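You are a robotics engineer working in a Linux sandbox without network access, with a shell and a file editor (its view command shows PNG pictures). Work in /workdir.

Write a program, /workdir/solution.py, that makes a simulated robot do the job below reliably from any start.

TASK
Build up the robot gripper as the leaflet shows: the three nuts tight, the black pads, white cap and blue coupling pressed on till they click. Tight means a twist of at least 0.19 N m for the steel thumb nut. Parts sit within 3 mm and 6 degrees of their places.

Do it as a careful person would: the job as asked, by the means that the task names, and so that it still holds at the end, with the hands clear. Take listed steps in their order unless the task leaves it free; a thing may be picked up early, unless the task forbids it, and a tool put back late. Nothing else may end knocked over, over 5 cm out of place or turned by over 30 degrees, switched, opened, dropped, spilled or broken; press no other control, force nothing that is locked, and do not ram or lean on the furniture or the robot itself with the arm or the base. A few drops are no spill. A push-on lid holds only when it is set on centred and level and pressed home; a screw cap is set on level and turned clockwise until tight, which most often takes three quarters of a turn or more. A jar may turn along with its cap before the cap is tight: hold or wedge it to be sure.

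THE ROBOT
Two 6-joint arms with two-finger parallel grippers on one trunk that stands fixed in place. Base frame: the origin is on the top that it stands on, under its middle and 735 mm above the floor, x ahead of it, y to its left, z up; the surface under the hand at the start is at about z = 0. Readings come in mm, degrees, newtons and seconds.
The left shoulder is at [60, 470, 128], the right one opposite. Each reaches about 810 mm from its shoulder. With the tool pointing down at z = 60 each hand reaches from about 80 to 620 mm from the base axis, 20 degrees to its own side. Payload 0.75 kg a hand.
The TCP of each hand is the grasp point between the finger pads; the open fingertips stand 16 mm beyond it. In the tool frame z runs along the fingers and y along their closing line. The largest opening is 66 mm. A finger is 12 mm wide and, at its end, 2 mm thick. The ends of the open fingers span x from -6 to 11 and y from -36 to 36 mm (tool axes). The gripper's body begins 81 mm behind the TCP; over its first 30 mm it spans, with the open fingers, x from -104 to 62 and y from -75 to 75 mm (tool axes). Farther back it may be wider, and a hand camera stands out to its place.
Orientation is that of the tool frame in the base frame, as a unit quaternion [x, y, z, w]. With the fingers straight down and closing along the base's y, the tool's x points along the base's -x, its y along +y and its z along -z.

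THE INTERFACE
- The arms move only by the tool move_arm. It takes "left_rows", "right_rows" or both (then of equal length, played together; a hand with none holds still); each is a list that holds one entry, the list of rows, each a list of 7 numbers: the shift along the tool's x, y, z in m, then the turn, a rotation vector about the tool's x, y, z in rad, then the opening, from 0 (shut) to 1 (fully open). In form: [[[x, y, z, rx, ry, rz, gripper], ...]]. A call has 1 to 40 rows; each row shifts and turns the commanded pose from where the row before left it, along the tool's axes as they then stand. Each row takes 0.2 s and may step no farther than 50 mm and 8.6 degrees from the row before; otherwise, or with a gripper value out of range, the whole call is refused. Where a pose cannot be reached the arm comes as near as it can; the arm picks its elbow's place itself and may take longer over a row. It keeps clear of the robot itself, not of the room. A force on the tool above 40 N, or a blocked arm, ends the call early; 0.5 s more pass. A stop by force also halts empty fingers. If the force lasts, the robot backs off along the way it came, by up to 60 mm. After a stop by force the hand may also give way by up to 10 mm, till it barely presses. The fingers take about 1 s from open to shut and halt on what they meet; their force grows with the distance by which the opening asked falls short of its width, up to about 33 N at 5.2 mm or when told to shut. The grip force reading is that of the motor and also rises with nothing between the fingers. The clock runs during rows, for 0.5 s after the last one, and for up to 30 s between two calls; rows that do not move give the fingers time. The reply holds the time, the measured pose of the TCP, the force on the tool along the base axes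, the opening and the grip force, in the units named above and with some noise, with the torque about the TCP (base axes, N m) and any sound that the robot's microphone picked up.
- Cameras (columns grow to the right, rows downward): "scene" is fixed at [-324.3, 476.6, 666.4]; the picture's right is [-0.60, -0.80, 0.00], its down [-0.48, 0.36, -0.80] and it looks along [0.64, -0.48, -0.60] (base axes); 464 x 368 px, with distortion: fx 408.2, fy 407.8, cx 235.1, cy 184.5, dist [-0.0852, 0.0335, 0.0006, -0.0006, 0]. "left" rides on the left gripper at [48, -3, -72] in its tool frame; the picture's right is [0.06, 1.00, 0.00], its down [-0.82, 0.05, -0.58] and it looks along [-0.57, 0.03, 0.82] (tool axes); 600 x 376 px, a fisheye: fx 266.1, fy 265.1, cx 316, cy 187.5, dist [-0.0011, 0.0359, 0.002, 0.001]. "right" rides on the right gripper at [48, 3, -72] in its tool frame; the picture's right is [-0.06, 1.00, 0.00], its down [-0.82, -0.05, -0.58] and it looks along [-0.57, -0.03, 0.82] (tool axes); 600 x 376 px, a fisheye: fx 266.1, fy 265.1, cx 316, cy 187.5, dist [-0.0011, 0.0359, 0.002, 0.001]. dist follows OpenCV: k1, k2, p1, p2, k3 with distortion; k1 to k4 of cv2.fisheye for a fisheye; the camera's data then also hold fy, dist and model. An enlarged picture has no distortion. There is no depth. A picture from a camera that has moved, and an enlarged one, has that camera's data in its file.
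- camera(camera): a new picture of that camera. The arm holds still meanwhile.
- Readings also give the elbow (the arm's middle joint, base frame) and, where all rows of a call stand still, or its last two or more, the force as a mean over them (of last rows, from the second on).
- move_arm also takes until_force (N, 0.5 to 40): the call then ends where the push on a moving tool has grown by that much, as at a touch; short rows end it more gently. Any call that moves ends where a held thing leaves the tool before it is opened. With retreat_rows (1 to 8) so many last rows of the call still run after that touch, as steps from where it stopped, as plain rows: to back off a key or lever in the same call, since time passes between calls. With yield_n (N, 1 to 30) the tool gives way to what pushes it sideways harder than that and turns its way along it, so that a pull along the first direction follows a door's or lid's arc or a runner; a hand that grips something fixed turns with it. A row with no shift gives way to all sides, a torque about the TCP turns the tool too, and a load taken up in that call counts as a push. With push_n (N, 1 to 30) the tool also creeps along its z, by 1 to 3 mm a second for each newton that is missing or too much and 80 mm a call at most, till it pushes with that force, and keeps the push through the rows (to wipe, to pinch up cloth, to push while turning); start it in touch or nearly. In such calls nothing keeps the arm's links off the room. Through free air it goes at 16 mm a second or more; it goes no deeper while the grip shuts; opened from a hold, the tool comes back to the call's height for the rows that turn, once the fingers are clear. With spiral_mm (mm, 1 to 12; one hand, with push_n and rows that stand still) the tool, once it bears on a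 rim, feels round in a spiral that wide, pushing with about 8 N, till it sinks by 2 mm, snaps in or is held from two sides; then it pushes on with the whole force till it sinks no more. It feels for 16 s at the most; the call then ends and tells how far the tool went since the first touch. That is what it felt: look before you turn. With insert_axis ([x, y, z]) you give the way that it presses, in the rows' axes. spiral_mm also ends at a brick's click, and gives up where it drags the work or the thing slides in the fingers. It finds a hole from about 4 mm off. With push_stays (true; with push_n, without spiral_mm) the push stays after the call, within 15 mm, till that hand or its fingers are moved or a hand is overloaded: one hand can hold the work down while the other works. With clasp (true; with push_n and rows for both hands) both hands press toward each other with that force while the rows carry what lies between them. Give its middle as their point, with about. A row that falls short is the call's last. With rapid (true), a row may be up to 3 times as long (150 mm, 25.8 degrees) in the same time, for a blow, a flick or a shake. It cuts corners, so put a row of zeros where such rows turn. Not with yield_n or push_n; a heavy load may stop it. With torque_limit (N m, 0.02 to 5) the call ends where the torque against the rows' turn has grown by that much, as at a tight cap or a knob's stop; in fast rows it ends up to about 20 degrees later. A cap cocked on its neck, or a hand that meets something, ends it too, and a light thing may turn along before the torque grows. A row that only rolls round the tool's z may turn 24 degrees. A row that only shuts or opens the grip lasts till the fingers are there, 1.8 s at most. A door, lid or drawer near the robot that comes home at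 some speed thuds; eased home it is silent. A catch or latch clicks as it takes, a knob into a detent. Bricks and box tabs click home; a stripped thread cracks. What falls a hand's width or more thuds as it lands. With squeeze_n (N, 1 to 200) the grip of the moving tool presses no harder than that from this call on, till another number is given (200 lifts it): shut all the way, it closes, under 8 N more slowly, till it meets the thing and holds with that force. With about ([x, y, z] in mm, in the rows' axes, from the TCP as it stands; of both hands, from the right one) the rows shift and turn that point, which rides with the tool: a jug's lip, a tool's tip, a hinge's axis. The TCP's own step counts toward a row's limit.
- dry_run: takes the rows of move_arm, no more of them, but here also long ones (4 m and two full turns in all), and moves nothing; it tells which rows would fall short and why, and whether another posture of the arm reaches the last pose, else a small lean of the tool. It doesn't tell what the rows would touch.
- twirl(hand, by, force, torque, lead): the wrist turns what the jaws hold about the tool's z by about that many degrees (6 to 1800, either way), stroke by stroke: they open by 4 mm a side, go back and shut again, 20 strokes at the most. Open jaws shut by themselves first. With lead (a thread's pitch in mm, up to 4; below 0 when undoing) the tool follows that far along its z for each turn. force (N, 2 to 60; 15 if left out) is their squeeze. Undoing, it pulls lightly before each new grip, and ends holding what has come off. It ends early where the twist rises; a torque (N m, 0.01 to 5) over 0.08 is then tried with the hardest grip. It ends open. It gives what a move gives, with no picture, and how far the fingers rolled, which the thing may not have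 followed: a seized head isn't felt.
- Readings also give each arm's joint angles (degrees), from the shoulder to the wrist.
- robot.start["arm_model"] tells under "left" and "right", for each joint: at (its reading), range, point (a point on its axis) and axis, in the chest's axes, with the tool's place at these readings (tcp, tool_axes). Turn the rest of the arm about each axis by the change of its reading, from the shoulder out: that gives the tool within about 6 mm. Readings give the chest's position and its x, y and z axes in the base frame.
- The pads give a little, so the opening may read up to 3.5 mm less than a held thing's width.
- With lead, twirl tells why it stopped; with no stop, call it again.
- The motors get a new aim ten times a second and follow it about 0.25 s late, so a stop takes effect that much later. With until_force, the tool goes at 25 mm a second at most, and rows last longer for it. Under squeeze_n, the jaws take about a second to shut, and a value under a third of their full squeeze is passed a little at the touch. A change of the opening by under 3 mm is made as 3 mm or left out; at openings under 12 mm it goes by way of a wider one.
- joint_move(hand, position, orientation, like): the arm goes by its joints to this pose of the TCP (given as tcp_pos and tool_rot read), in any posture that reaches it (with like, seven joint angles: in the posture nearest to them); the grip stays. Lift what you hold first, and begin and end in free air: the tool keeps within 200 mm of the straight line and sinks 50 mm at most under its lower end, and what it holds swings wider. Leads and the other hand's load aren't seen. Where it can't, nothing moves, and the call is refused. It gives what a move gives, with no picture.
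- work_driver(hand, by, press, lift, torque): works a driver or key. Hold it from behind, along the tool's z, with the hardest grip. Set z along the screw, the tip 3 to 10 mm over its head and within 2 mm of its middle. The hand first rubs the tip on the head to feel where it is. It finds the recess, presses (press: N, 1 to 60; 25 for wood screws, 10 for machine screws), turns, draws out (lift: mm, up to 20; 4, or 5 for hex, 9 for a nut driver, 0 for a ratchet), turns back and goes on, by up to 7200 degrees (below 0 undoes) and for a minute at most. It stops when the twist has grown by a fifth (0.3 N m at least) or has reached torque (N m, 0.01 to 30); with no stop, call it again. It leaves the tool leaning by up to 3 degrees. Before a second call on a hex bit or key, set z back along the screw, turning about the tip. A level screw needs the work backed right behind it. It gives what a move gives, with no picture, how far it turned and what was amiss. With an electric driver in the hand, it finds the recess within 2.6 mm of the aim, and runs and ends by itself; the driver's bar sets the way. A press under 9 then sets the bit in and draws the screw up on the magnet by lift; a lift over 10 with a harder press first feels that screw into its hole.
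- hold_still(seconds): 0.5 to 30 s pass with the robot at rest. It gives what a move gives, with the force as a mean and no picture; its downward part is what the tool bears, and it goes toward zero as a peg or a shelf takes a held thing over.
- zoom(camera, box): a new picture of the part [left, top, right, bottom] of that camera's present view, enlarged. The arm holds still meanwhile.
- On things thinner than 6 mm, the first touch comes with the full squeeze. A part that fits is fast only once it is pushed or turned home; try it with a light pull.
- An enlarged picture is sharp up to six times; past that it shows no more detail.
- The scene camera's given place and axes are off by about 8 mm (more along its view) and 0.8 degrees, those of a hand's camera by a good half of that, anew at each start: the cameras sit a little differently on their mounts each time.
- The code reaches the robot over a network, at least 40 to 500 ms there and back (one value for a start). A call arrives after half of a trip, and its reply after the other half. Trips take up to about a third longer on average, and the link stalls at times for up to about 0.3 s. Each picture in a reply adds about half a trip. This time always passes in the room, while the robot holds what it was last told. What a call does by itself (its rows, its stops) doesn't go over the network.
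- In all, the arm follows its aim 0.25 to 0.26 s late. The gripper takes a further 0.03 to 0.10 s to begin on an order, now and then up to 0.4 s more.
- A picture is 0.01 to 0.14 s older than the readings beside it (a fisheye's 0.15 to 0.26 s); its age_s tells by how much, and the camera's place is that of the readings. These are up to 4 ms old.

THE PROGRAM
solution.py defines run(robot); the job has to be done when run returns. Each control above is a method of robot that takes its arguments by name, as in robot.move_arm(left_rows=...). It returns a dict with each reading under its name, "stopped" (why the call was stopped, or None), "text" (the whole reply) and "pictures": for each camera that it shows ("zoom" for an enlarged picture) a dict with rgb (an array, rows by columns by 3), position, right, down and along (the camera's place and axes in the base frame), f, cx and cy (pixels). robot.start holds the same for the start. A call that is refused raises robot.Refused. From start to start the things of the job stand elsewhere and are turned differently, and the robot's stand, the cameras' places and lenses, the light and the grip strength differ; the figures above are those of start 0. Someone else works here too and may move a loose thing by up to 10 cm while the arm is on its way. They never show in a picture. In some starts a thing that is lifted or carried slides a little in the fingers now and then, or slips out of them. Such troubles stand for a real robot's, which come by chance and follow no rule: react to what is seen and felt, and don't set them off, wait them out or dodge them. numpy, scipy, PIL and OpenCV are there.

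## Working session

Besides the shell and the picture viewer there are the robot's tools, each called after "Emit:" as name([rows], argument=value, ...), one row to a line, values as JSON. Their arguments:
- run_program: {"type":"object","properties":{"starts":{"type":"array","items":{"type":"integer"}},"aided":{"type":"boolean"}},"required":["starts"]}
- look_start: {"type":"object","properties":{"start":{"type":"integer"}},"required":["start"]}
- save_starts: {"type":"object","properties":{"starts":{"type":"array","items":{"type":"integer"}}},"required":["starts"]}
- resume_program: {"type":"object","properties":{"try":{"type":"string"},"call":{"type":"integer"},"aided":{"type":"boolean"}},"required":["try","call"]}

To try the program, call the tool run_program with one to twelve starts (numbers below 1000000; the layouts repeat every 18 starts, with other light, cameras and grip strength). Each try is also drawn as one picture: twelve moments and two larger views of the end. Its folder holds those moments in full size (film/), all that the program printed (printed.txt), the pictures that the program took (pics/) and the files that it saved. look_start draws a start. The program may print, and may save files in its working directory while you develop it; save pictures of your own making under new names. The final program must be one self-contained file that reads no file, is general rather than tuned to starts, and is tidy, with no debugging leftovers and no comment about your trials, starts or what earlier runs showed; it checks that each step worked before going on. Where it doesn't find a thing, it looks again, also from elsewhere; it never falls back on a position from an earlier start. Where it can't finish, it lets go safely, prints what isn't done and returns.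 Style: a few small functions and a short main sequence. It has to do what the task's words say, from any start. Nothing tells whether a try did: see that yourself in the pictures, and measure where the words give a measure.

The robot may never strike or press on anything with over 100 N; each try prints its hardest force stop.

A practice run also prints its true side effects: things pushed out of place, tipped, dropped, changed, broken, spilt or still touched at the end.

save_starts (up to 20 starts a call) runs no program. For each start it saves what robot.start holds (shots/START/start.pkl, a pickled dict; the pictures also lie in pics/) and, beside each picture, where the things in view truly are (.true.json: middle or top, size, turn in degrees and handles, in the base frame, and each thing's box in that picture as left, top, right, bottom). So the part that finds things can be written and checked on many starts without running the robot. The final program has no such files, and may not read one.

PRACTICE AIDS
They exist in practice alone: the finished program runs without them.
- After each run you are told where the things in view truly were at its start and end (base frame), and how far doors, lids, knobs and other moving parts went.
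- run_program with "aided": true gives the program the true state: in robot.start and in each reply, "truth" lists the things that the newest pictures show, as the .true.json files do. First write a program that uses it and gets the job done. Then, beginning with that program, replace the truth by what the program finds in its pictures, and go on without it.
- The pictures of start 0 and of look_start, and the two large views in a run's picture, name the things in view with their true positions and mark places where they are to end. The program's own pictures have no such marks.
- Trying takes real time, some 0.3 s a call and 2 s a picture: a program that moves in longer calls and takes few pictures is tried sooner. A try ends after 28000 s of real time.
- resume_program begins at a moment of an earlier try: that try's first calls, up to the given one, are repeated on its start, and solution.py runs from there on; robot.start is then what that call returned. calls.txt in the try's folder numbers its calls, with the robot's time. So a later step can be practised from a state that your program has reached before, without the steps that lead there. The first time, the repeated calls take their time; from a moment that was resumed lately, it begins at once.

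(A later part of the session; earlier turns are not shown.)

```bash
cd /workdir && ls && wc -l src/*.py && cat build.py log.py x2.py
```

```text
ba0.py
build.py
cal1.pkl
cal2.pkl
cal3.pkl
cal4.pkl
det.sh
dev0.py
devlib.py
devlib_old.py
kin.py
log.py
mont.py
pics
runs
shots
solution.py
src
start0
t1.py
t10.py
t11.py
t12.py
t13.py
t14.py
t15.py
t16.py
t17.py
t18.py
t19.py
t2.py
t20.py
t21.py
t22.py
t23.py
t24.py
t25.py
t26.py
t3.py
t4.py
t5.py
t6.py
t7.py
t8.py
t9.py
v
x1.py
x2.py
x3.py
   11 src/0_head.py
   70 src/a_geometry.py
   84 src/b_shapes.py
  182 src/c_vision.py
  112 src/d_kin.py
  117 src/e_parts.py
  113 src/f_arm.py
   94 src/g_scene.py
  148 src/h_calib.py
  180 src/i_find.py
   68 src/j_plan.py
  194 src/k_handle.py
 1373 total
import sys,glob,base64,pickle
# usage: build.py [dev tail files] [checkpoint.pkl]
parts=sorted(glob.glob('/workdir/src/*.py'))
s=''.join(open(p).read() for p in parts).rstrip()+'\n'
if len(sys.argv)==1: s=''.join(l for l in s.splitlines(True) if '# DEV' not in l)
else: s+='\nSTATE=None\n'
for t in sys.argv[1:]:
    if t.endswith('.pkl'):
        s+='\nimport base64\nSTATE=_pk.loads(base64.b64decode(%r))\n'%base64.b64encode(open(t,'rb').read()); print('resume at call',pickle.load(open(t,'rb'))['call'])
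    elif '=' in t: s+='\n'+t+'\n'
    else: s+='\n\n'+open(t).read()
open('/workdir/solution.py','w').write(s)
# ---- development only
import pickle as _pk, time as _time
np.set_printoptions(precision=2, suppress=True, linewidth=220)
_LOG=open('log.txt','w',buffering=1); _SHOTS=[]; _N=[0]
def say(*a): print(f'[{_N[0]}]',*a,file=_LOG)
class Spy:
    def __init__(s,r): s._r=r; s.start=r.start; s.Refused=r.Refused
    def __getattr__(s,n):
        f=getattr(s._r,n)
        def g(**k):
            _N[0]+=1
            r=f(**k)
            if r.get('stopped'): say('STOP',n,r['stopped'],r.get('t'))
            return r
        return g
_init=View.__init__
def _spy_init(self,picture,arm):
    _init(self,picture,arm); self.n=_N[0]
    _SHOTS.append(dict({k:v for k,v in picture.items() if k!='rgb'},n=_N[0],side=arm.side,width=arm.width,errors=arm.errors.copy(),wood=getattr(arm,'wood',None)))
    _pk.dump(_SHOTS,open('shots.pkl','wb'))
View.__init__=_spy_init
def describe(p): return p and f"{p.arm.side} cost {p.cost:.0f} g{p.grasp.cost:.0f} w{p.grasp.width} take {p.take.cost:.0f} tilt {angle_between((p.take.part@p.grasp.tool)[:3,2],[0,0,-1]):.0f} open {p.take.opening-p.grasp.width:.0f} put {p.put.cost:.0f} tilt {angle_between((p.put.part@p.grasp.tool)[:3,2],[0,0,-1]):.0f} open {p.put.opening-p.grasp.width:.0f}"
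def checkpoint(scene,tag,**more):
    st=dict(call=_N[0],busy=scene.busy and scene.busy.side,built=scene.built,body=scene.body.pose,more=more,
      arms={a.side:dict(errors=a.errors,slack=a.slack,lead=a.lead,edge=a.edge,command=a.command,opening=a.opening,aimed=a.aimed,wood=a.wood,clicks=a.clicks,lens=dict({k:a.lens[k] for k in('f','cx','cy')},shape=a.lens['rgb'].shape)) for a in scene.arms},
      things=[(t.kind and KINDS.index(t.kind),None if t.kind else t.shape.corners,len(t.shape.points),t.pose,t.loose,t.score) for t in scene.things if t is not scene.body])
    _pk.dump(st,open(f'ck_{tag}.pkl','wb')); say('CHECKPOINT',tag,'t',scene.arms[0].reply['t'],scene.arms[1].reply['t'],'cpu',round(_time.process_time()))
def restore(scene,st):
    _N[0]=st['call']; scene.body=Thing(body_shape(),st['body']); scene.things=[scene.body]
    for a in scene.arms:
        d=dict(st['arms'][a.side]); d['lens']=dict(d['lens'],rgb=np.zeros(d['lens']['shape'],np.uint8)); a.__dict__.update(d)
        if a.side==st['busy']: scene.busy=a
    for kind,corners,n,pose,loose,score in st['things']:
        k=None if kind is None else KINDS[kind]; sh=k.shape if k else cork_shape() if n else Shape()
        if not k and not n: [sh.hull(c) for c in corners]
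        scene.things.append(Thing(sh,pose,k,loose)); scene.things[-1].score=score
    for seat in SEATS:
        if seat.name in st['built']: record(scene,seat,st['built'][seat.name])
    return st['more']
UNTIL=3
def start_up(robot):
    scene=Scene([Arm(robot,s) for s in SIGN])
    if STATE: restore(scene,STATE); return scene
    views=survey(scene)
    for a in scene.arms: learn_wood(a,views)
    say('body',find_body(scene,views),six_of(scene.body.pose))
    say('calibrated',calibrate(scene))
    for v in views: v.place()
    mark_boards(scene,views); mark_leaflets(scene,views)
    for v in views: take_in(scene,v)
    say([sum(th.kind is k for th in scene.things) for k in KINDS])
    checkpoint(scene,0)
    return scene
def run(robot):
    robot=Spy(robot); scene=start_up(robot)
    for k,seat in enumerate(SEATS[:UNTIL]):
        if seat.name in scene.built: continue
        planner=lambda th,arms: plan_seating(scene,th,seat,arms)
        c=[(planner(th,scene.arms),th) for th in scene.things if th.kind is seat.kind]
        way,th=min(c,key=lambda x:x[0].cost+0.1*distance(x[1].pose,scene.body.pose) if x[0] else 999)
        say('==',seat.name,middle_of(th),describe(way)); arm=way.arm
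        th,way=approach(scene,th,way,planner)
        if not th: return say('lost')
        held=pick(scene,th,way)
        if held is None: return say('no pick')
        checkpoint(scene,f'{k}h',held=held,part=way.put.part,opening=way.put.opening)
        held=insert(scene,arm,seat,way.put.part,held)
        if held is None: return say('not held')
        let_go(scene,arm,way.put.opening,30)
        score,pose=inspect(scene,arm,seat)
        record(scene,seat,pose); checkpoint(scene,k+1)
```

```bash
cd /workdir && cat src/0_head.py src/a_geometry.py src/b_shapes.py src/c_vision.py
```

```text
import collections
import functools
import itertools

import cv2
import numpy as np
from scipy.optimize import least_squares
from scipy.spatial import ConvexHull
from scipy.spatial.transform import Rotation


# ---------------------------------------------------------------- geometry
# Lengths are in mm and angles in degrees; a pose is a 4 x 4 matrix.

def unit(v):
    v = np.asarray(v, float)
    return v / (np.linalg.norm(v, axis=-1, keepdims=True) + 1e-12)


def turn(vector):
    pose = np.eye(4)
    pose[:3, :3] = cv2.Rodrigues(np.radians(np.asarray(vector, float)))[0]
    return pose


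def rx(angle):
    return turn([angle, 0, 0])


def ry(angle):
    return turn([0, angle, 0])


def rz(angle):
    return turn([0, 0, angle])


def shift(x=0.0, y=0.0, z=0.0):
    pose = np.eye(4)
    pose[:3, 3] = x, y, z
    return pose


def nudge(six):
    """The pose that a shift and a rotation vector make."""
    pose = turn(six[3:])
    pose[:3, 3] = six[:3]
    return pose


def six_of(pose):
    return np.r_[pose[:3, 3], Rotation.from_matrix(pose[:3, :3]).as_rotvec(degrees=True)]


def inv(pose):
    out = np.eye(4)
    out[:3, :3] = pose[:3, :3].T
    out[:3, 3] = -pose[:3, :3].T @ pose[:3, 3]
    return out


def apply(pose, points):
    return np.asarray(points, float) @ pose[:3, :3].T + pose[:3, 3]


def yaw_of(pose):
    return np.degrees(np.arctan2(pose[1, 0], pose[0, 0]))


def wrap(angle, period=360.0):
    return (angle + period / 2) % period - period / 2


def angle_between(a, b):
    return np.degrees(np.arccos(np.clip(unit(a) @ unit(b), -1, 1)))


def distance(a, b):
    return np.linalg.norm(a[:3, 3] - b[:3, 3])


# ---------------------------------------------------------------- shapes

class Shape:
    """Edges to look for in pictures, and convex solids that hide things or stand in the way."""

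    def __init__(self, pitch=1.0):
        self.pitch = pitch
        self.points, self.tangents = np.zeros((0, 3)), np.zeros((0, 3))
        self.solids, self.corners, self.rods, self.radius = [], [], [], 0.0

    def add(self, points, tangents):
        self.points = np.vstack([self.points, points])
        self.tangents = np.vstack([self.tangents, tangents])
        return self

    def line(self, a, b):
        a, b = np.array(a, float), np.array(b, float)
        count = max(2, int(np.linalg.norm(b - a) / self.pitch))
        share = (np.arange(count)[:, None] + 1) / (count + 1)
        return self.add(a + share * (b - a), np.tile(unit(b - a), (count, 1)))

    def path(self, corners, z, pose=np.eye(4)):
        corners = apply(pose, [(x, y, z) for x, y in corners])
        for a, b in zip(corners, corners[1:]):
            self.line(a, b)
        return self

    def ring(self, radius, z, x=0.0, y=0.0, first=0.0, last=360.0):
        count = max(12, int(np.radians(last - first) * radius / self.pitch))
        a = np.radians(first + (np.arange(count) + 0.5) * (last - first) / count)
        return self.add(np.c_[x + radius * np.cos(a), y + radius * np.sin(a), np.full(count, z)],
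                        np.c_[-np.sin(a), np.cos(a), np.zeros(count)])

    def hull(self, corners):
        planes = np.unique(ConvexHull(corners).equations.round(5), axis=0)
        self.solids.append(planes * [1, 1, 1, -1])
        self.corners.append(np.array(corners, float))
        self.radius = max(self.radius, np.linalg.norm(corners, axis=1).max())
        return self

    def block(self, xs, ys, zs, pose=np.eye(4)):
        return self.hull(apply(pose, list(itertools.product(xs, ys, zs))))

    def box(self, xs, ys, zs):
        rim = [(xs[i], ys[j]) for i, j in ((0, 0), (1, 0), (1, 1), (0, 1), (0, 0))]
        for x, y in rim[:4]:
            self.line((x, y, zs[0]), (x, y, zs[1]))
        return self.path(rim, zs[0]).path(rim, zs[1]).block(xs, ys, zs)

    def drum(self, radius, low, high, x=0.0, y=0.0):
        a = np.radians(np.arange(0, 360, 15))
        return self.hull([(x + radius * np.cos(b), y + radius * np.sin(b), z) for b in a for z in (low, high)])

    def rod(self, radius, low, high, x=0.0, y=0.0):
        """A drum whose two sides show as edges."""
        self.rods.append((radius, low, high, x, y))
        return self.drum(radius, low, high, x, y)

    def join(self, other, pose):
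        """Take in another shape that stands upright at that pose."""
        for corners in other.corners:
            self.hull(apply(pose, corners))
        self.rods += [(r, low + pose[2, 3], high + pose[2, 3], *apply(pose, [x, y, 0])[:2])
                      for r, low, high, x, y in other.rods]
        every = round(self.pitch / other.pitch)
        return self.add(apply(pose, other.points[::every]), other.tangents[::every] @ pose[:3, :3].T)

    def edges_from(self, eye):
        points, tangents = [self.points], [self.tangents]
        for radius, low, high, x, y in self.rods:
            count = max(2, int((high - low) / self.pitch))
            z = low + (np.arange(count) + 0.5) * (high - low) / count
            off = max(np.hypot(eye[0] - x, eye[1] - y), radius + 0.01)
            for side in (-1, 1):
                a = np.arctan2(eye[1] - y, eye[0] - x) + side * np.arccos(radius / off)
                points.append(np.c_[0 * z + x + radius * np.cos(a), 0 * z + y + radius * np.sin(a), z])
                tangents.append(np.tile([0.0, 0.0, 1.0], (count, 1)))
        return np.vstack(points), np.vstack(tangents)

    def gaps(self, points):
        """For each point, a lower bound of its distance from the solids."""
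        return np.min([(points @ planes[:, :3].T - planes[:, 3]).max(1) for planes in self.solids], 0)


# ---------------------------------------------------------------- fitting shapes to pictures

class View:
    """An enlarged picture from a hand's camera."""

    def __init__(self, picture, arm):
        self.rgb, self.arm, self.width = picture["rgb"], arm, arm.width
        self.f, self.centre = picture["f"], np.array([picture["cx"], picture["cy"]])
        self.tone = np.log(self.rgb.astype(np.float32) + 20)
        told = shift(*picture["position"])
        told[:3, :3] = Rotation.from_matrix(np.transpose([picture[k] for k in ("right", "down", "along")])).as_matrix()
        self.read = inverse(arm.side, told @ inv(MOUNT[arm.side]))
        self.cache = {}
        self.place()

    def place(self):
        """Work out where the camera stood, with the arm's present calibration."""
        self.tool = forward(self.arm.side, self.read + self.arm.errors[:6])
        self.pose = self.tool @ self.arm.mount
        self.screens = [(fingers(round(self.width)), self.tool)]

    def project(self, points):
        local = apply(inv(self.pose), points)
        return self.centre + self.f * local[..., :2] / np.maximum(local[..., 2:], 1.0)

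    def on_plane(self, pixels, height):
        pixels = np.asarray(pixels, float)
        rays = np.concatenate([(pixels - self.centre) / self.f, np.ones(pixels.shape[:-1] + (1,))], -1)
        rays = rays @ self.pose[:3, :3].T
        return self.pose[:3, 3] + rays * (height - self.pose[2, 3]) / np.minimum(rays[..., 2:], -1e-3)

    def slopes(self, sigma):
        """The colour gradient's tensor (xx, xy, yy) at one scale."""
        if sigma not in self.cache:
            smooth = cv2.GaussianBlur(self.tone, (0, 0), sigma)
            gx = cv2.Sobel(smooth, cv2.CV_32F, 1, 0, scale=sigma / 8)
            gy = cv2.Sobel(smooth, cv2.CV_32F, 0, 1, scale=sigma / 8)
            self.cache[sigma] = np.dstack([(a * b).mean(2) for a, b in ((gx, gx), (gx, gy), (gy, gy))])
        return self.cache[sigma]

    def edges(self, blur):
        """How surely an edge of each of 12 directions passes near each pixel."""
        key = ("edges", blur)
        if key not in self.cache:
            if blur:
                size = 2 * int(round(blur * 0.6)) + 1
                disc = cv2.getStructuringElement(cv2.MORPH_RECT, (size, size))
                maps = [cv2.GaussianBlur(cv2.dilate(m, disc), (0, 0), blur * 0.7) for m in self.edges(0)]
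            else:
                xx, xy, yy = cv2.split(self.slopes(1.3))
                total = xx + yy + 1e-9
                strength = total / (total + EDGE_STEP ** 2)
                c, s = (xx - yy) / total, 2 * xy / total
                maps = [strength * np.maximum(c * np.cos(a) + s * np.sin(a), 0) ** 3
                        for a in np.arange(12, dtype=np.float32) * np.float32(np.pi / 6)]
            self.cache[key] = np.array(maps)
        return self.cache[key]


EDGE_STEP = 0.018


def blocked(points, eye, planes):
    """Which points the convex solid (rows of n, d with n x <= d) hides from the eye."""
    rate = (eye - points) @ planes[:, :3].T
    room = planes[:, 3] - 0.15 - points @ planes[:, :3].T
    t = room / np.where(np.abs(rate) < 1e-9, 1e-9, rate)
    enter = np.where(rate < 0, t, 0).max(1)
    leave = np.where(rate >= 0, t, 1).min(1)
    return enter < leave


class Outline:
    """The edge points of a shape that a view can see, and how they move with the shape's pose."""

    def __init__(self, view, shape, pose, framed=True):
        self.view = view
        eye = apply(inv(pose), view.pose[:3, 3])
        points, tangents = shape.edges_from(eye)
        world = apply(pose, points)
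        pixels = view.project(world)
        seen = (pixels > 4).all(1) & (pixels < np.array(view.rgb.shape[1::-1]) - 5).all(1) | (not framed)
        for other, where in [(shape, pose)] + view.screens:
            back = inv(where)
            for planes in other.solids:
                seen[seen] = ~blocked(apply(back, world[seen]), apply(back, view.pose[:3, 3]), planes)
        self.seen = seen
        self.points, self.pixels = points[seen], pixels[seen]
        along = unit(view.project(apply(pose, self.points + 0.1 * tangents[seen])) - self.pixels)
        self.normals = along[:, ::-1] * [1, -1]
        self.sector = np.round(np.arctan2(self.normals[:, 1], self.normals[:, 0]) * 12 / np.pi).astype(int) % 12
        self.motion = np.stack([(view.project(apply(pose @ nudge(step), self.points)) - self.pixels) / 0.01
                                for step in np.eye(6) * 0.01], -1)

    def support(self, steps, blur):
        """Per step of the pose and per point: how well the picture shows that edge."""
        maps = self.view.edges(blur)
        u = np.rint(self.pixels[:, 0] + steps @ self.motion[:, 0].T).astype(int).clip(0, maps.shape[2] - 1)
        v = np.rint(self.pixels[:, 1] + steps @ self.motion[:, 1].T).astype(int).clip(0, maps.shape[1] - 1)
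        return maps[self.sector, v, u]

    def offsets(self, reach):
        """Per point: the distance in pixels to the likeliest edge across it, and its weight."""
        span = np.arange(-reach - 1, reach + 1.01, 0.5)
        at = (self.pixels[:, None] + span[None, :, None] * self.normals[:, None]).astype(np.float32)
        tensor = cv2.remap(self.view.slopes(1.0), at[..., 0], at[..., 1], cv2.INTER_CUBIC,
                           borderMode=cv2.BORDER_REPLICATE)
        nx, ny = self.normals[:, :1], self.normals[:, 1:]
        power = np.maximum(tensor[..., 0] * nx * nx + 2 * tensor[..., 1] * nx * ny + tensor[..., 2] * ny * ny, 0)
        straight = power / (np.abs(tensor[..., 0] + tensor[..., 2]) + 1e-9)
        size = np.sqrt(power)
        left, mid, right = size[:, :-2], size[:, 1:-1], size[:, 2:]
        weight = (mid > left) * (mid >= right) * (power / (power + EDGE_STEP ** 2) * straight ** 3)[:, 1:-1]
        best = (weight * np.exp(-(span[1:-1] / reach) ** 2)).argmax(1)
        rows = np.arange(len(best))
        a, b, c = left[rows, best], mid[rows, best], right[rows, best]
        return span[1:-1][best] + 0.25 * (a - c) / np.minimum(a - 2 * b + c, -1e-9), weight[rows, best]


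def outlines_of(views, shape, pose):
    return [o for o in (Outline(view, shape, pose) for view in views) if len(o.points) > 5]


def match(views, shape, pose):
    """The share of the shape's visible edges that the pictures bear out."""
    found = [o.support(np.zeros((1, 6)), 1.5)[0] for o in outlines_of(views, shape, pose)]
    return float(np.concatenate(found).mean()) if found else 0.0


def search(views, shape, guess, spread):
    """Coarse to fine random search within the spread (6 x 6, a root of the covariance) of a guess."""
    random = np.random.default_rng(0)
    mean, root = np.zeros(6), np.eye(6)
    for _ in range(7):
        outlines = outlines_of(views, shape, guess @ nudge(spread @ mean))
        if not outlines:
            break
        wobble = np.mean([np.sqrt(((o.motion @ spread @ root) ** 2).sum((1, 2)).mean()) for o in outlines])
        blur = next((b for b in (12, 6, 3) if wobble > 3 * b), 1.5)
        tries = random.standard_normal((1200, 6)) @ root.T
        tries[0] = 0
        score = np.concatenate([o.support(tries @ spread.T, blur) for o in outlines], 1).mean(1)
        best = tries[np.argsort(0.002 * ((mean + tries) ** 2).sum(1) - score)[:30]]
        centre = best[:8].mean(0)
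        root = np.linalg.cholesky((best - centre).T @ (best - centre) / 20 + 0.03 * root @ root.T)
        mean = mean + centre
        if wobble < 2:
            break
    return guess @ nudge(spread @ mean)


def polish(views, shape, pose, guess, spread):
    """Least squares on the distances to the edges; gives the pose and what the pictures tell of it."""
    prior = np.linalg.inv(spread @ spread.T)
    told = np.zeros((6, 6))
    for reach, scale in ((5, 2.0), (3, 1.0), (2.5, 0.7), (2.5, 0.6)):
        outlines = outlines_of(views, shape, pose)
        if not outlines:
            break
        gaps, weights = (np.concatenate(x) for x in zip(*[o.offsets(reach) for o in outlines]))
        slope = np.concatenate([np.einsum("ni,nij->nj", o.normals, o.motion) for o in outlines])
        so_far, step = six_of(inv(guess) @ pose), np.zeros(6)
        for _ in range(6):
            w = 0.3 * weights / (1 + ((gaps - slope @ step) / scale) ** 2) ** 2
            told = slope.T @ (slope * w[:, None])
            step = np.linalg.solve(told + prior, slope.T @ (w * gaps) - prior @ so_far)
        pose = pose @ nudge(step)
    return pose, told


def fit(views, shape, guess, sigma, frame=None):
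    """The pose near a guess at which the shape suits the pictures best, its match and its information.

    sigma holds the guess's six uncertainties, along and about the axes of frame (else the shape's own)."""
    local = np.eye(4) if frame is None else inv(guess) @ frame
    spread = np.kron(np.eye(2), local[:3, :3])
    spread[:3, 3:] = np.radians(np.cross(local[:3, 3], local[:3, :3], axis=0))
    spread = spread * sigma
    pose, told = polish(views, shape, search(views, shape, guess, spread), guess, spread)
    return pose, match(views, shape, pose), told
```

```bash
cd /workdir && cat src/d_kin.py src/e_parts.py src/f_arm.py
```

```text
# ---------------------------------------------------------------- the arms' kinematics

UPPER, UPPER_RISE, FOREARM, HAND = 305.85, 78.77, 300.0, 199.75
LOWEST = np.array([-120, -80, 21, -130, 18, -165])
HIGHEST = np.array([120, 64, 150, 130, 122, 165])
PLAY = np.array([0.15, 0.6, 0.22, 0.15, 0.18, 0.1])  # half of each joint's dead band
SIGN = {"left": -1, "right": 1}
MOUNT = {"left": nudge([47.5, -3.0, -70.7, -28.06, -26.45, 83.65]),
         "right": nudge([47.5, 2.9, -71.7, -26.87, -28.52, 90.24])}


def shoulder(side):
    return np.array([60.0, -470.0 * SIGN[side], 128.0])


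def forward(side, q):
    """The pose of the TCP at six joint angles."""
    s = SIGN[side]
    elbow = shift(*shoulder(side)) @ rz(s * q[0]) @ ry(q[1] - UPPER_RISE) @ shift(UPPER)
    wrist = elbow @ ry(q[2] - 90 + UPPER_RISE) @ shift(FOREARM)
    return wrist @ rx(s * q[3]) @ ry(q[4]) @ rx(s * q[5]) @ shift(HAND) @ ry(90)


def inverse(side, pose):
    """The joint angles, elbow up, that bring the TCP to a pose (or nearest, with a straight arm); takes arrays too."""
    s, (x, y, z, place) = SIGN[side], np.moveaxis(pose[..., :3, :], (-1, -2), (0, 1))
    wrist = ((place - HAND * z).T - shoulder(side)).T
    far = np.clip(np.linalg.norm(wrist, axis=0), 20, UPPER + FOREARM - 1e-6)
    rise, heading = np.arctan2(wrist[2], np.hypot(wrist[0], wrist[1])), np.arctan2(wrist[1], wrist[0])
    above = np.arccos((UPPER ** 2 + far ** 2 - FOREARM ** 2) / (2 * UPPER * far))
    below = np.arccos((FOREARM ** 2 + far ** 2 - UPPER ** 2) / (2 * FOREARM * far))

    def from_forearm(v):
        out, across = np.cos(heading) * v[0] + np.sin(heading) * v[1], np.cos(heading) * v[1] - np.sin(heading) * v[0]
        cos, sin = np.cos(below - rise), np.sin(below - rise)
        return cos * out - sin * v[2], across, sin * out + cos * v[2]

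    x, y, z = map(from_forearm, (x, y, z))
    angles = [s * heading, -rise - above, above + below, s * np.arctan2(z[1], -z[2]), np.arccos(np.clip(z[0], -1, 1)),
              s * np.arctan2(y[0], -x[0])]
    return np.degrees(np.stack(angles, -1)) + [0, UPPER_RISE, 90 - UPPER_RISE, 0, 0, 0]


def within_limits(q):
    return ((q > LOWEST) & (q < HIGHEST)).all(-1)


def raised(side, q, height):
    """The posture with the tool that much higher, drawn in toward the shoulder if it has to be."""
    pose = shift(z=height) @ forward(side, q)
    wrist = pose[:3, 3] - HAND * pose[:3, 2] - shoulder(side)
    out = min(1.0, np.sqrt(max(592 ** 2 - wrist[2] ** 2, 0)) / np.hypot(*wrist[:2]))
    return np.clip(inverse(side, shift(*(wrist[:2] * (out - 1))) @ pose), LOWEST, HIGHEST) if height else q


def sweep(side, postures, pace=30.0):
    """Postures in between the given ones, no more than pace mm or 7 degrees apart."""
    path = []
    for a, b in zip(postures, postures[1:]):
        marks = [forward(side, q) for q in np.linspace(a, b, 9)]
        steps = np.array([six_of(inv(m) @ n) for m, n in zip(marks, marks[1:])]) * 8
        count = np.maximum(np.linalg.norm(steps[:, :3], axis=1) / pace, np.linalg.norm(steps[:, 3:], axis=1) / 7)
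        path += list(np.linspace(a, b, int(np.ceil(count.max())) + 1)[1:])
    return path


# ---------------------------------------------------------------- the gripper

TIP_X, TIP_Z, FULL = 3.2, 16.8, 66.0  # the middle of the fingertips' end; the widest opening


def finger_section(back, width):
    """The corners of one finger's cross-section, that far behind its tip."""
    half = 5.4 + 0.265 * back
    return [(TIP_X + x, width / 2 + y, TIP_Z - back) for x in (-half, half) for y in (0.085 * back, 2 + 0.3 * back)]


@functools.lru_cache(maxsize=None)
def fingers(width):
    """Both fingers, a little oversized, as what they hide."""
    shape = Shape()
    corners = np.array(finger_section(0, width) + finger_section(66, width))
    for side in (-1, 1):
        shape.hull([(c + d) * [1, side, 1] for c in corners for d in itertools.product((-0.5, 0.5), repeat=3)])
    return shape


def fingertips(width):
    """The edges of the fingertips that the hand's camera sees."""
    shape = Shape()
    for side in (-1, 1):
        far, near, rim, root = np.array([(-2.14, width / 2, 16.85), (8.47, width / 2, 16.85),
                                         (8.47, width / 2 + 1.75, 16.85), (-7.93, width / 2 + 1.85, -5.15)]) * [1, side, 1]
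        shape.line(root, far).line(far, near).line(near, rim)
    return shape


@functools.lru_cache(maxsize=None)
def skin(width):
    """Points on the gripper's skin, and the room that each of them needs."""
    points = []
    for back in (0, 3, 6, 10, 14, 19, 24, 30, 37, 45, 54, 64, 75):
        a, b, c, d = np.array(finger_section(back, width))
        count = 4 if back < 10 else 5
        points += [p * [1, side, 1] for p in (*np.linspace(a, c, count), *np.linspace(b, d, count)) for side in (-1, 1)]
    for xs, ys, zs in (((-22, 22), np.linspace(-75, 75, 11), (-72, -111)), ((36, 50, 62), (-12, 0, 12), (-62, -78, -95)),
                       (np.linspace(-104, -30, 6), (-24, 0, 24), (-83, -125)), ((-35, 35), (-35, 35), (-140, -170, -200))):
        points += list(itertools.product(xs, ys, zs))
    points = np.array(points, float)
    return points, 0.6 + 0.06 * (TIP_Z - points[:, 2])


# ---------------------------------------------------------------- the kit

WOOD, GREY, GOLD, RED, BLUE, CORK, OTHER, HIDDEN = range(8)
TOP = 56.3  # the height of the body's top, in which its frame lies


def body_shape():
    shape = Shape(2.0).drum(79.5, -TOP, -12)
    for slot in map(rz, (0, 120, 240)):
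        turned = yaw_of(slot)
        shape.ring(79.7, 0, first=turned + 10, last=turned + 110)
        shape.path([(78.6, 12.73), (27, 12.73), (27, -12.73), (78.6, -12.73)], 0, slot)
        shape.hull(apply(slot, [(x, y, z) for z in (-12, 0) for x, y in [(22, 12.8), (0, 25.5)] + [
            (79.5 * np.cos(a), 79.5 * np.sin(a)) for a in np.radians(np.linspace(9.3, 110.7, 9))]]))
        shape.ring(4, -2.58, *apply(slot, [43, 0, 0])[:2])
        for side in (-32, 32):
            shape.ring(4.36, 0.89, *apply(slot @ rz(side), [68, 0, 0])[:2])
    shape.drum(26.8, -12, 0).ring(2.95, 44.6).rod(3.99, 0, 43.6)
    return shape.ring(2.98, 11.5, -61.9).rod(3.92, 0, 10.5, -61.9)


def star_shape():
    shape = Shape().drum(11, 0, 8).ring(5.35, 8).ring(5.35, 0)
    for angle in (0, 120, 240):
        for z in (0, 8):
            shape.path([(9.8, 4.9), (40.5, 4.9), (40.5, -4.9), (9.8, -4.9)], z, rz(angle))
            shape.ring(11, z, first=angle + 27, last=angle + 93)
        shape.block((0, 40.5), (-4.9, 4.9), (0, 8), rz(angle))
    return shape


def cork_shape():
    shape = Shape(2.0).box((-45.8, 45.8), (-69.8, 69.8), (0, 15))
    for y in (-48, 0, 48):
        shape.ring(5.5, 15, -26, y).ring(4, 15, 26, y)
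    return shape


Grasp = collections.namedtuple("Grasp", "tool width cost")  # tool: the TCP's pose in the part's frame
PINCH = shift(TIP_X, 0, TIP_Z - 4)  # the point between the fingertips, in the tool's frame
ACROSS, ALONG, ENDS = np.eye(4), rz(90), rx(90)  # the fingers close along a part's y, x or z
LEANS = sorted({0, 8, 16, 24, 31, 38, 45, 52, 60, 75} | {90, 105, 120, 135, 150, 165, 180})


class Kind:
    """A sort of part. Its frame lies in the middle of its underside as it is built in."""

    def __init__(self, name, colour, shape, holds, rests, period=360, flips=False, shade=(0.45, 9.0), fill=0.7,
                 squeeze=200):
        """holds: (point, closing line, width, cost); rests: the ways it can lie; period: of its turning symmetry;
        shade: its brightness over the table's; fill: the least share of it that shows its colour."""
        self.name, self.colour, self.shape, self.shade, self.fill = name, colour, shape, shade, fill
        self.period, self.squeeze = period, squeeze
        self.points = np.vstack(shape.corners)
        self.middle = shift(z=self.points[:, 2].max() / 2)
        self.rests = [self.laid(rest) for rest in rests]
        self.turns = np.array([rz(angle) for angle in range(0, 360, period)])
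        self.alike = np.vstack([self.turns, self.middle @ rx(180) @ inv(self.middle) @ self.turns][:1 + flips])
        self.grasps = [Grasp(shift(*point) @ line @ ry(180 + lean) @ rz(half) @ shift(z=-back) @ inv(PINCH), width,
                             cost + 9 * back)
                       for point, line, width, cost in holds for lean in LEANS + [-a for a in LEANS[1:-1]]
                       for half in ((0,) if period < 120 and line is ACROSS else (0, 180)) for back in (0, 1.5, 3)]

    def laid(self, rest):
        """Its pose when it lies on the table that way, with its middle over the origin."""
        pose = rest @ inv(self.middle)
        return shift(z=-apply(pose, self.points)[:, 2].min()) @ pose


UP, LYING, OVER = np.eye(4), ry(90), rx(180)
JAW = Kind("base jaw", GREY,
           Shape().box((-23.9, 23.9), (-11.9, 11.9), (0, 20)).ring(6.1, 20, -10).ring(6.1, 0, -10)
           .rod(2.85, 20, 47.3, 13).ring(2.4, 48, 13),
           [((0, 0, 17), ACROSS, 24, 0), ((0, 0, 10), ACROSS, 24, 3), ((-14, 0, 12), ACROSS, 24, 20),
            ((14, 0, 12), ACROSS, 24, 20), ((0, 0, 10), ALONG, 48, 25)],
           [UP, rx(90), rx(-90), ry(90), ry(-90)], fill=0.3)
DOWEL = Kind("brass dowel", GOLD,
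             Shape(0.7).rod(5, 1, 20).ring(4, 21).ring(5, 20).ring(5, 1).ring(4, 0).drum(4, 0, 21),
             [((0, 0, 16.5), ACROSS, 10, 0), ((0, 0, 10.5), ACROSS, 10, 3), ((0, 0, 10.5), ENDS, 21, 30)],
             [UP, LYING], 15, True, fill=0.45)
FINGER = Kind("red finger", RED,
              Shape().box((-30.9, 30.9), (-10.9, 10.9), (0, 12)).ring(4.5, 12, 19).ring(6.2, 12, -4).ring(4.5, 0, 19)
              .ring(6.2, 0, -4).ring(8, 15, -21).ring(5.1, 15, -21).drum(8, 12, 15, -21),
              [((0, 0, 6), ACROSS, 22, 0), ((-16, 0, 6), ACROSS, 22, 20), ((16, 0, 6), ACROSS, 22, 20),
               ((0, 0, 6), ALONG, 62, 45)],
              [UP, rx(90), rx(-90), OVER @ ry(-2.9)], fill=0.55)
NUT = Kind("thumb nut", GREY,
           Shape().rod(12.8, 1, 14).ring(12, 15).ring(4.15, 15).ring(12, 0).ring(4.15, 0).drum(12, 0, 15),
           [((-2.7, 0, 7), ACROSS, 26, 0), ((0, 0, 7.5), ENDS, 15, 30)], [UP, LYING], 15, True, fill=0.3)
SPRING = Kind("spring", GREY,
              Shape(0.7).rod(7.4, 0, 25.4).ring(7.4, 25.4).ring(6, 25.4).ring(7.4, 0.6),
              [((0, 0, 20), ACROSS, 15, 0), ((0, 0, 13), ACROSS, 15, 5)], [UP, LYING], 15, True, fill=0.15)
STAR = Kind("yellow star", GOLD, star_shape(), [((22, 0, 5), ACROSS, 10, 0), ((32, 0, 5), ACROSS, 10, 20)],
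            [UP], 120, True)
COUPLING = Kind("blue coupling", BLUE,
                Shape(0.7).rod(8, 0, 21).ring(8, 0).ring(6.8, 22).rod(6, 22, 25.5).ring(6, 25.5).ring(2, 25.5),
                [((0, 0, 15), ACROSS, 16, 0), ((0, 0, 10), ACROSS, 16, 10), ((0, 0, 13), ENDS, 26, 30)],
                [LYING, UP, OVER], 15, fill=0.3)
CAP = Kind("white cap", GREY, Shape(0.7).rod(8.5, 0, 12.5).ring(8.5, 0).ring(8.5, 12.5).ring(7, 14).drum(7, 0, 14),
           [((0, 0, 7), ACROSS, 17, 0), ((0, 0, 7), ENDS, 14, 30)], [UP, LYING, OVER], 15, shade=(0.9, 9))
PAD = Kind("black pad", GREY,
           Shape(0.7).rod(4, 1, 10).ring(3, 0).rod(8.2, 10, 37).ring(8.5, 10).ring(7, 39).drum(7, 37, 39),
           [((0, 0, 28), ACROSS, 16.5, 0), ((0, 0, 21), ACROSS, 16.5, 10), ((0, 0, 19.5), ENDS, 39, 30)],
           [LYING, OVER], 15, shade=(0, 0.6))
KINDS = (JAW, DOWEL, FINGER, NUT, SPRING, STAR, COUPLING, CAP, PAD)

# The leaflet's steps. pose: in the body's frame; entry: how far above it the part meets its pin or hole.
Seat = collections.namedtuple("Seat", "name kind slot pose entry")
SEATS = [Seat(kind.name + ("" if slot is None else f" {slot + 1}"), kind, slot, rz(120 * (slot or 0)) @ pose, entry)
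         for kind, slots, pose, entry in (
             (JAW, range(3), shift(53, 0, -12), 12), (DOWEL, range(3), shift(43, 0, -2.6), 10.6),
             (FINGER, range(3), shift(47, 0, 8), 28), (NUT, range(3), shift(66, 0, 20), 16),
             (SPRING, [None], shift(), 44.6), (STAR, [None], rz(60) @ shift(z=26), 18.6),
             (COUPLING, [None], shift(-61.9), 11.5), (CAP, [None], shift(z=35), 9.6),
             (PAD, range(3), shift(26, 0, 13), 10)) for slot in slots]


# ---------------------------------------------------------------- an arm

def upward(tool):
    """The steepest way up that the open fingers can take."""
    return unit([0, 0, 1] - tool[2, 1] * tool[:3, 1])


class Arm:
    """One arm. Its poses are true ones: the readings with the errors that the calibration has found."""

    def __init__(self, robot, side):
        self.robot, self.side, self.lens = robot, side, robot.start["pictures"].get(side)
        self.errors = np.zeros(12)  # of the six joints, then of the camera's mount
        self.slack = PLAY.copy()  # the side of its dead band on which each joint's command stands
        self.lead = -self.slack  # how far else the commands have to lead the joints
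        self.opening, self.clicks = FULL, 0
        self.note(robot.start)
        self.anchor()

    def note(self, reply):
        """Take in a reply; the TCP's place is read more finely than the joints."""
        self.reply, self.width = reply, reply[self.side + "_grip_width"]
        self.clicks += "click" in reply["text"]
        q = np.delete(reply[self.side + "_joint angles"], 2)
        here = forward(self.side, q)[:3, 3]
        rates = np.array([forward(self.side, q + step)[:3, 3] - here for step in np.eye(6) * 0.01]).T / 0.01
        self.read = q + np.linalg.pinv(rates) @ (reply[self.side + "_tcp_pos"] - here)

    @property
    def joints(self):
        return self.read + self.errors[:6]

    @property
    def pose(self):
        return forward(self.side, self.joints)

    @property
    def mount(self):
        return MOUNT[self.side] @ nudge(self.errors[6:])

    def anchor(self):
        """Take the command to stand where the arm does."""
        self.aimed = self.edge = self.joints
        self.command = forward(self.side, self.read + self.lead + self.slack)

    def follow(self, path, **options):
        """Pass through joint postures, leading each joint over its dead band; tells why it stopped, if it did."""
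        rows = []
        for q in path:
            onward = (q - self.edge) * np.sign(self.slack)
            turns = onward < -0.03 - PLAY / 4
            self.slack, self.edge = np.where(turns, -self.slack, self.slack), np.where(turns | (onward > 0), q, self.edge)
            before, self.aimed = self.command, q
            self.command = forward(self.side, q - self.errors[:6] + self.lead + self.slack)
            step = six_of(inv(before) @ self.command)
            pieces = int(max(np.linalg.norm(step[:3]) / 49, np.linalg.norm(step[3:]) / 8.5)) + 1
            for k in range(1, pieces + 1):
                piece, before = before, self.command if k == pieces else before @ nudge(step / pieces)
                row = six_of(inv(piece) @ before)
                rows.append([*(row[:3] / 1000).tolist(), *np.radians(row[3:]).tolist(), self.opening / FULL])
        for first in range(0, len(rows), 40):
            self.note(self.robot.move_arm(**{self.side + "_rows": [rows[first:first + 40]]}, **options))
            if self.reply["stopped"]:
                self.anchor()
                break
        return self.reply["stopped"]

    def learn(self, share=1.0):
        """In free air: lead the command from now on by that share of what the arm has fallen short."""
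        self.lead = self.lead + share * (self.aimed - self.joints)

    def line(self, goal, pace=12.0, **options):
        """Go straight to a pose from the one last aimed at, pace mm a row."""
        start = forward(self.side, self.aimed)
        way = six_of(inv(start) @ goal)
        count = int(max(np.linalg.norm(way[:3]) / pace, np.linalg.norm(way[3:]) / 5)) + 1
        shares = np.r_[np.arange(1, count), count - 0.3, count] / count
        return self.follow([inverse(self.side, start @ nudge(way * share)) for share in shares], **options)

    def reach(self, goal, within=0.6, point=PINCH, tries=6):
        """Come down on a pose, and again till a point that rides with the tool stands that near its place.

        The tool rights itself a little on the way down, so that every joint ends up on the same side of its dead band."""
        out = unit((goal[:3, 3] - shoulder(self.side)) * [1, 1, 0])
        lean = np.cross(-goal[:3, 2], 1.7 * np.cross([0, 0, 1], out) - 1.4 * out)
        pivot = shift(*(goal @ point)[:3, 3])
        path = [inverse(self.side, shift(*height * upward(goal)) @ pivot @ turn(share * lean) @ inv(pivot) @ goal)
                for height, share in ((14, 0.3), (26, 1), (26, 1), (18, 0.65), (10, 0.3), (4.5, 0.1), (1.2, 0), (0, 0))]
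        for attempt in range(tries):
            start = self.aimed
            if self.follow((sweep(self.side, [start, path[1]], 15) if attempt == 0 else path[:2]) + path[2:]):
                return False
            off = (self.pose @ point - goal @ point)[:3, 3]
            say('      reach', off, round(np.linalg.norm(six_of(inv(goal) @ self.pose)[3:]), 2))  # DEV
            if np.hypot(*off[:2]) < within * (1 + 0.1 * attempt) and abs(off[2]) < 1.2 + within:
                return True
            self.learn(1.0 if np.hypot(*off[:2]) > 1.8 else 0.6)
        return False

    def grip(self, opening, **options):
        self.opening = float(np.clip(opening, 0, FULL))
        return self.follow([self.aimed], **options)

    def look(self, point, radius):
        """An enlarged view of the ball of that radius round a point."""
        x, y, z = apply(inv(self.pose @ self.mount), point)
        middle = [self.lens["cx"], self.lens["cy"]] + self.lens["f"] * np.arctan2(np.hypot(x, y), z) * unit([x, y])
        half = int(np.clip(self.lens["f"] * np.arctan2(radius, np.linalg.norm([x, y, z])), 50, 150))
        u, v = np.clip(middle, half, np.array(self.lens["rgb"].shape[1::-1]) - half).astype(int).tolist()
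        picture = self.robot.zoom(camera=self.side, box=[u - half, v - half, u + half, v + half])["pictures"]["zoom"]
        return View(picture, self)
```

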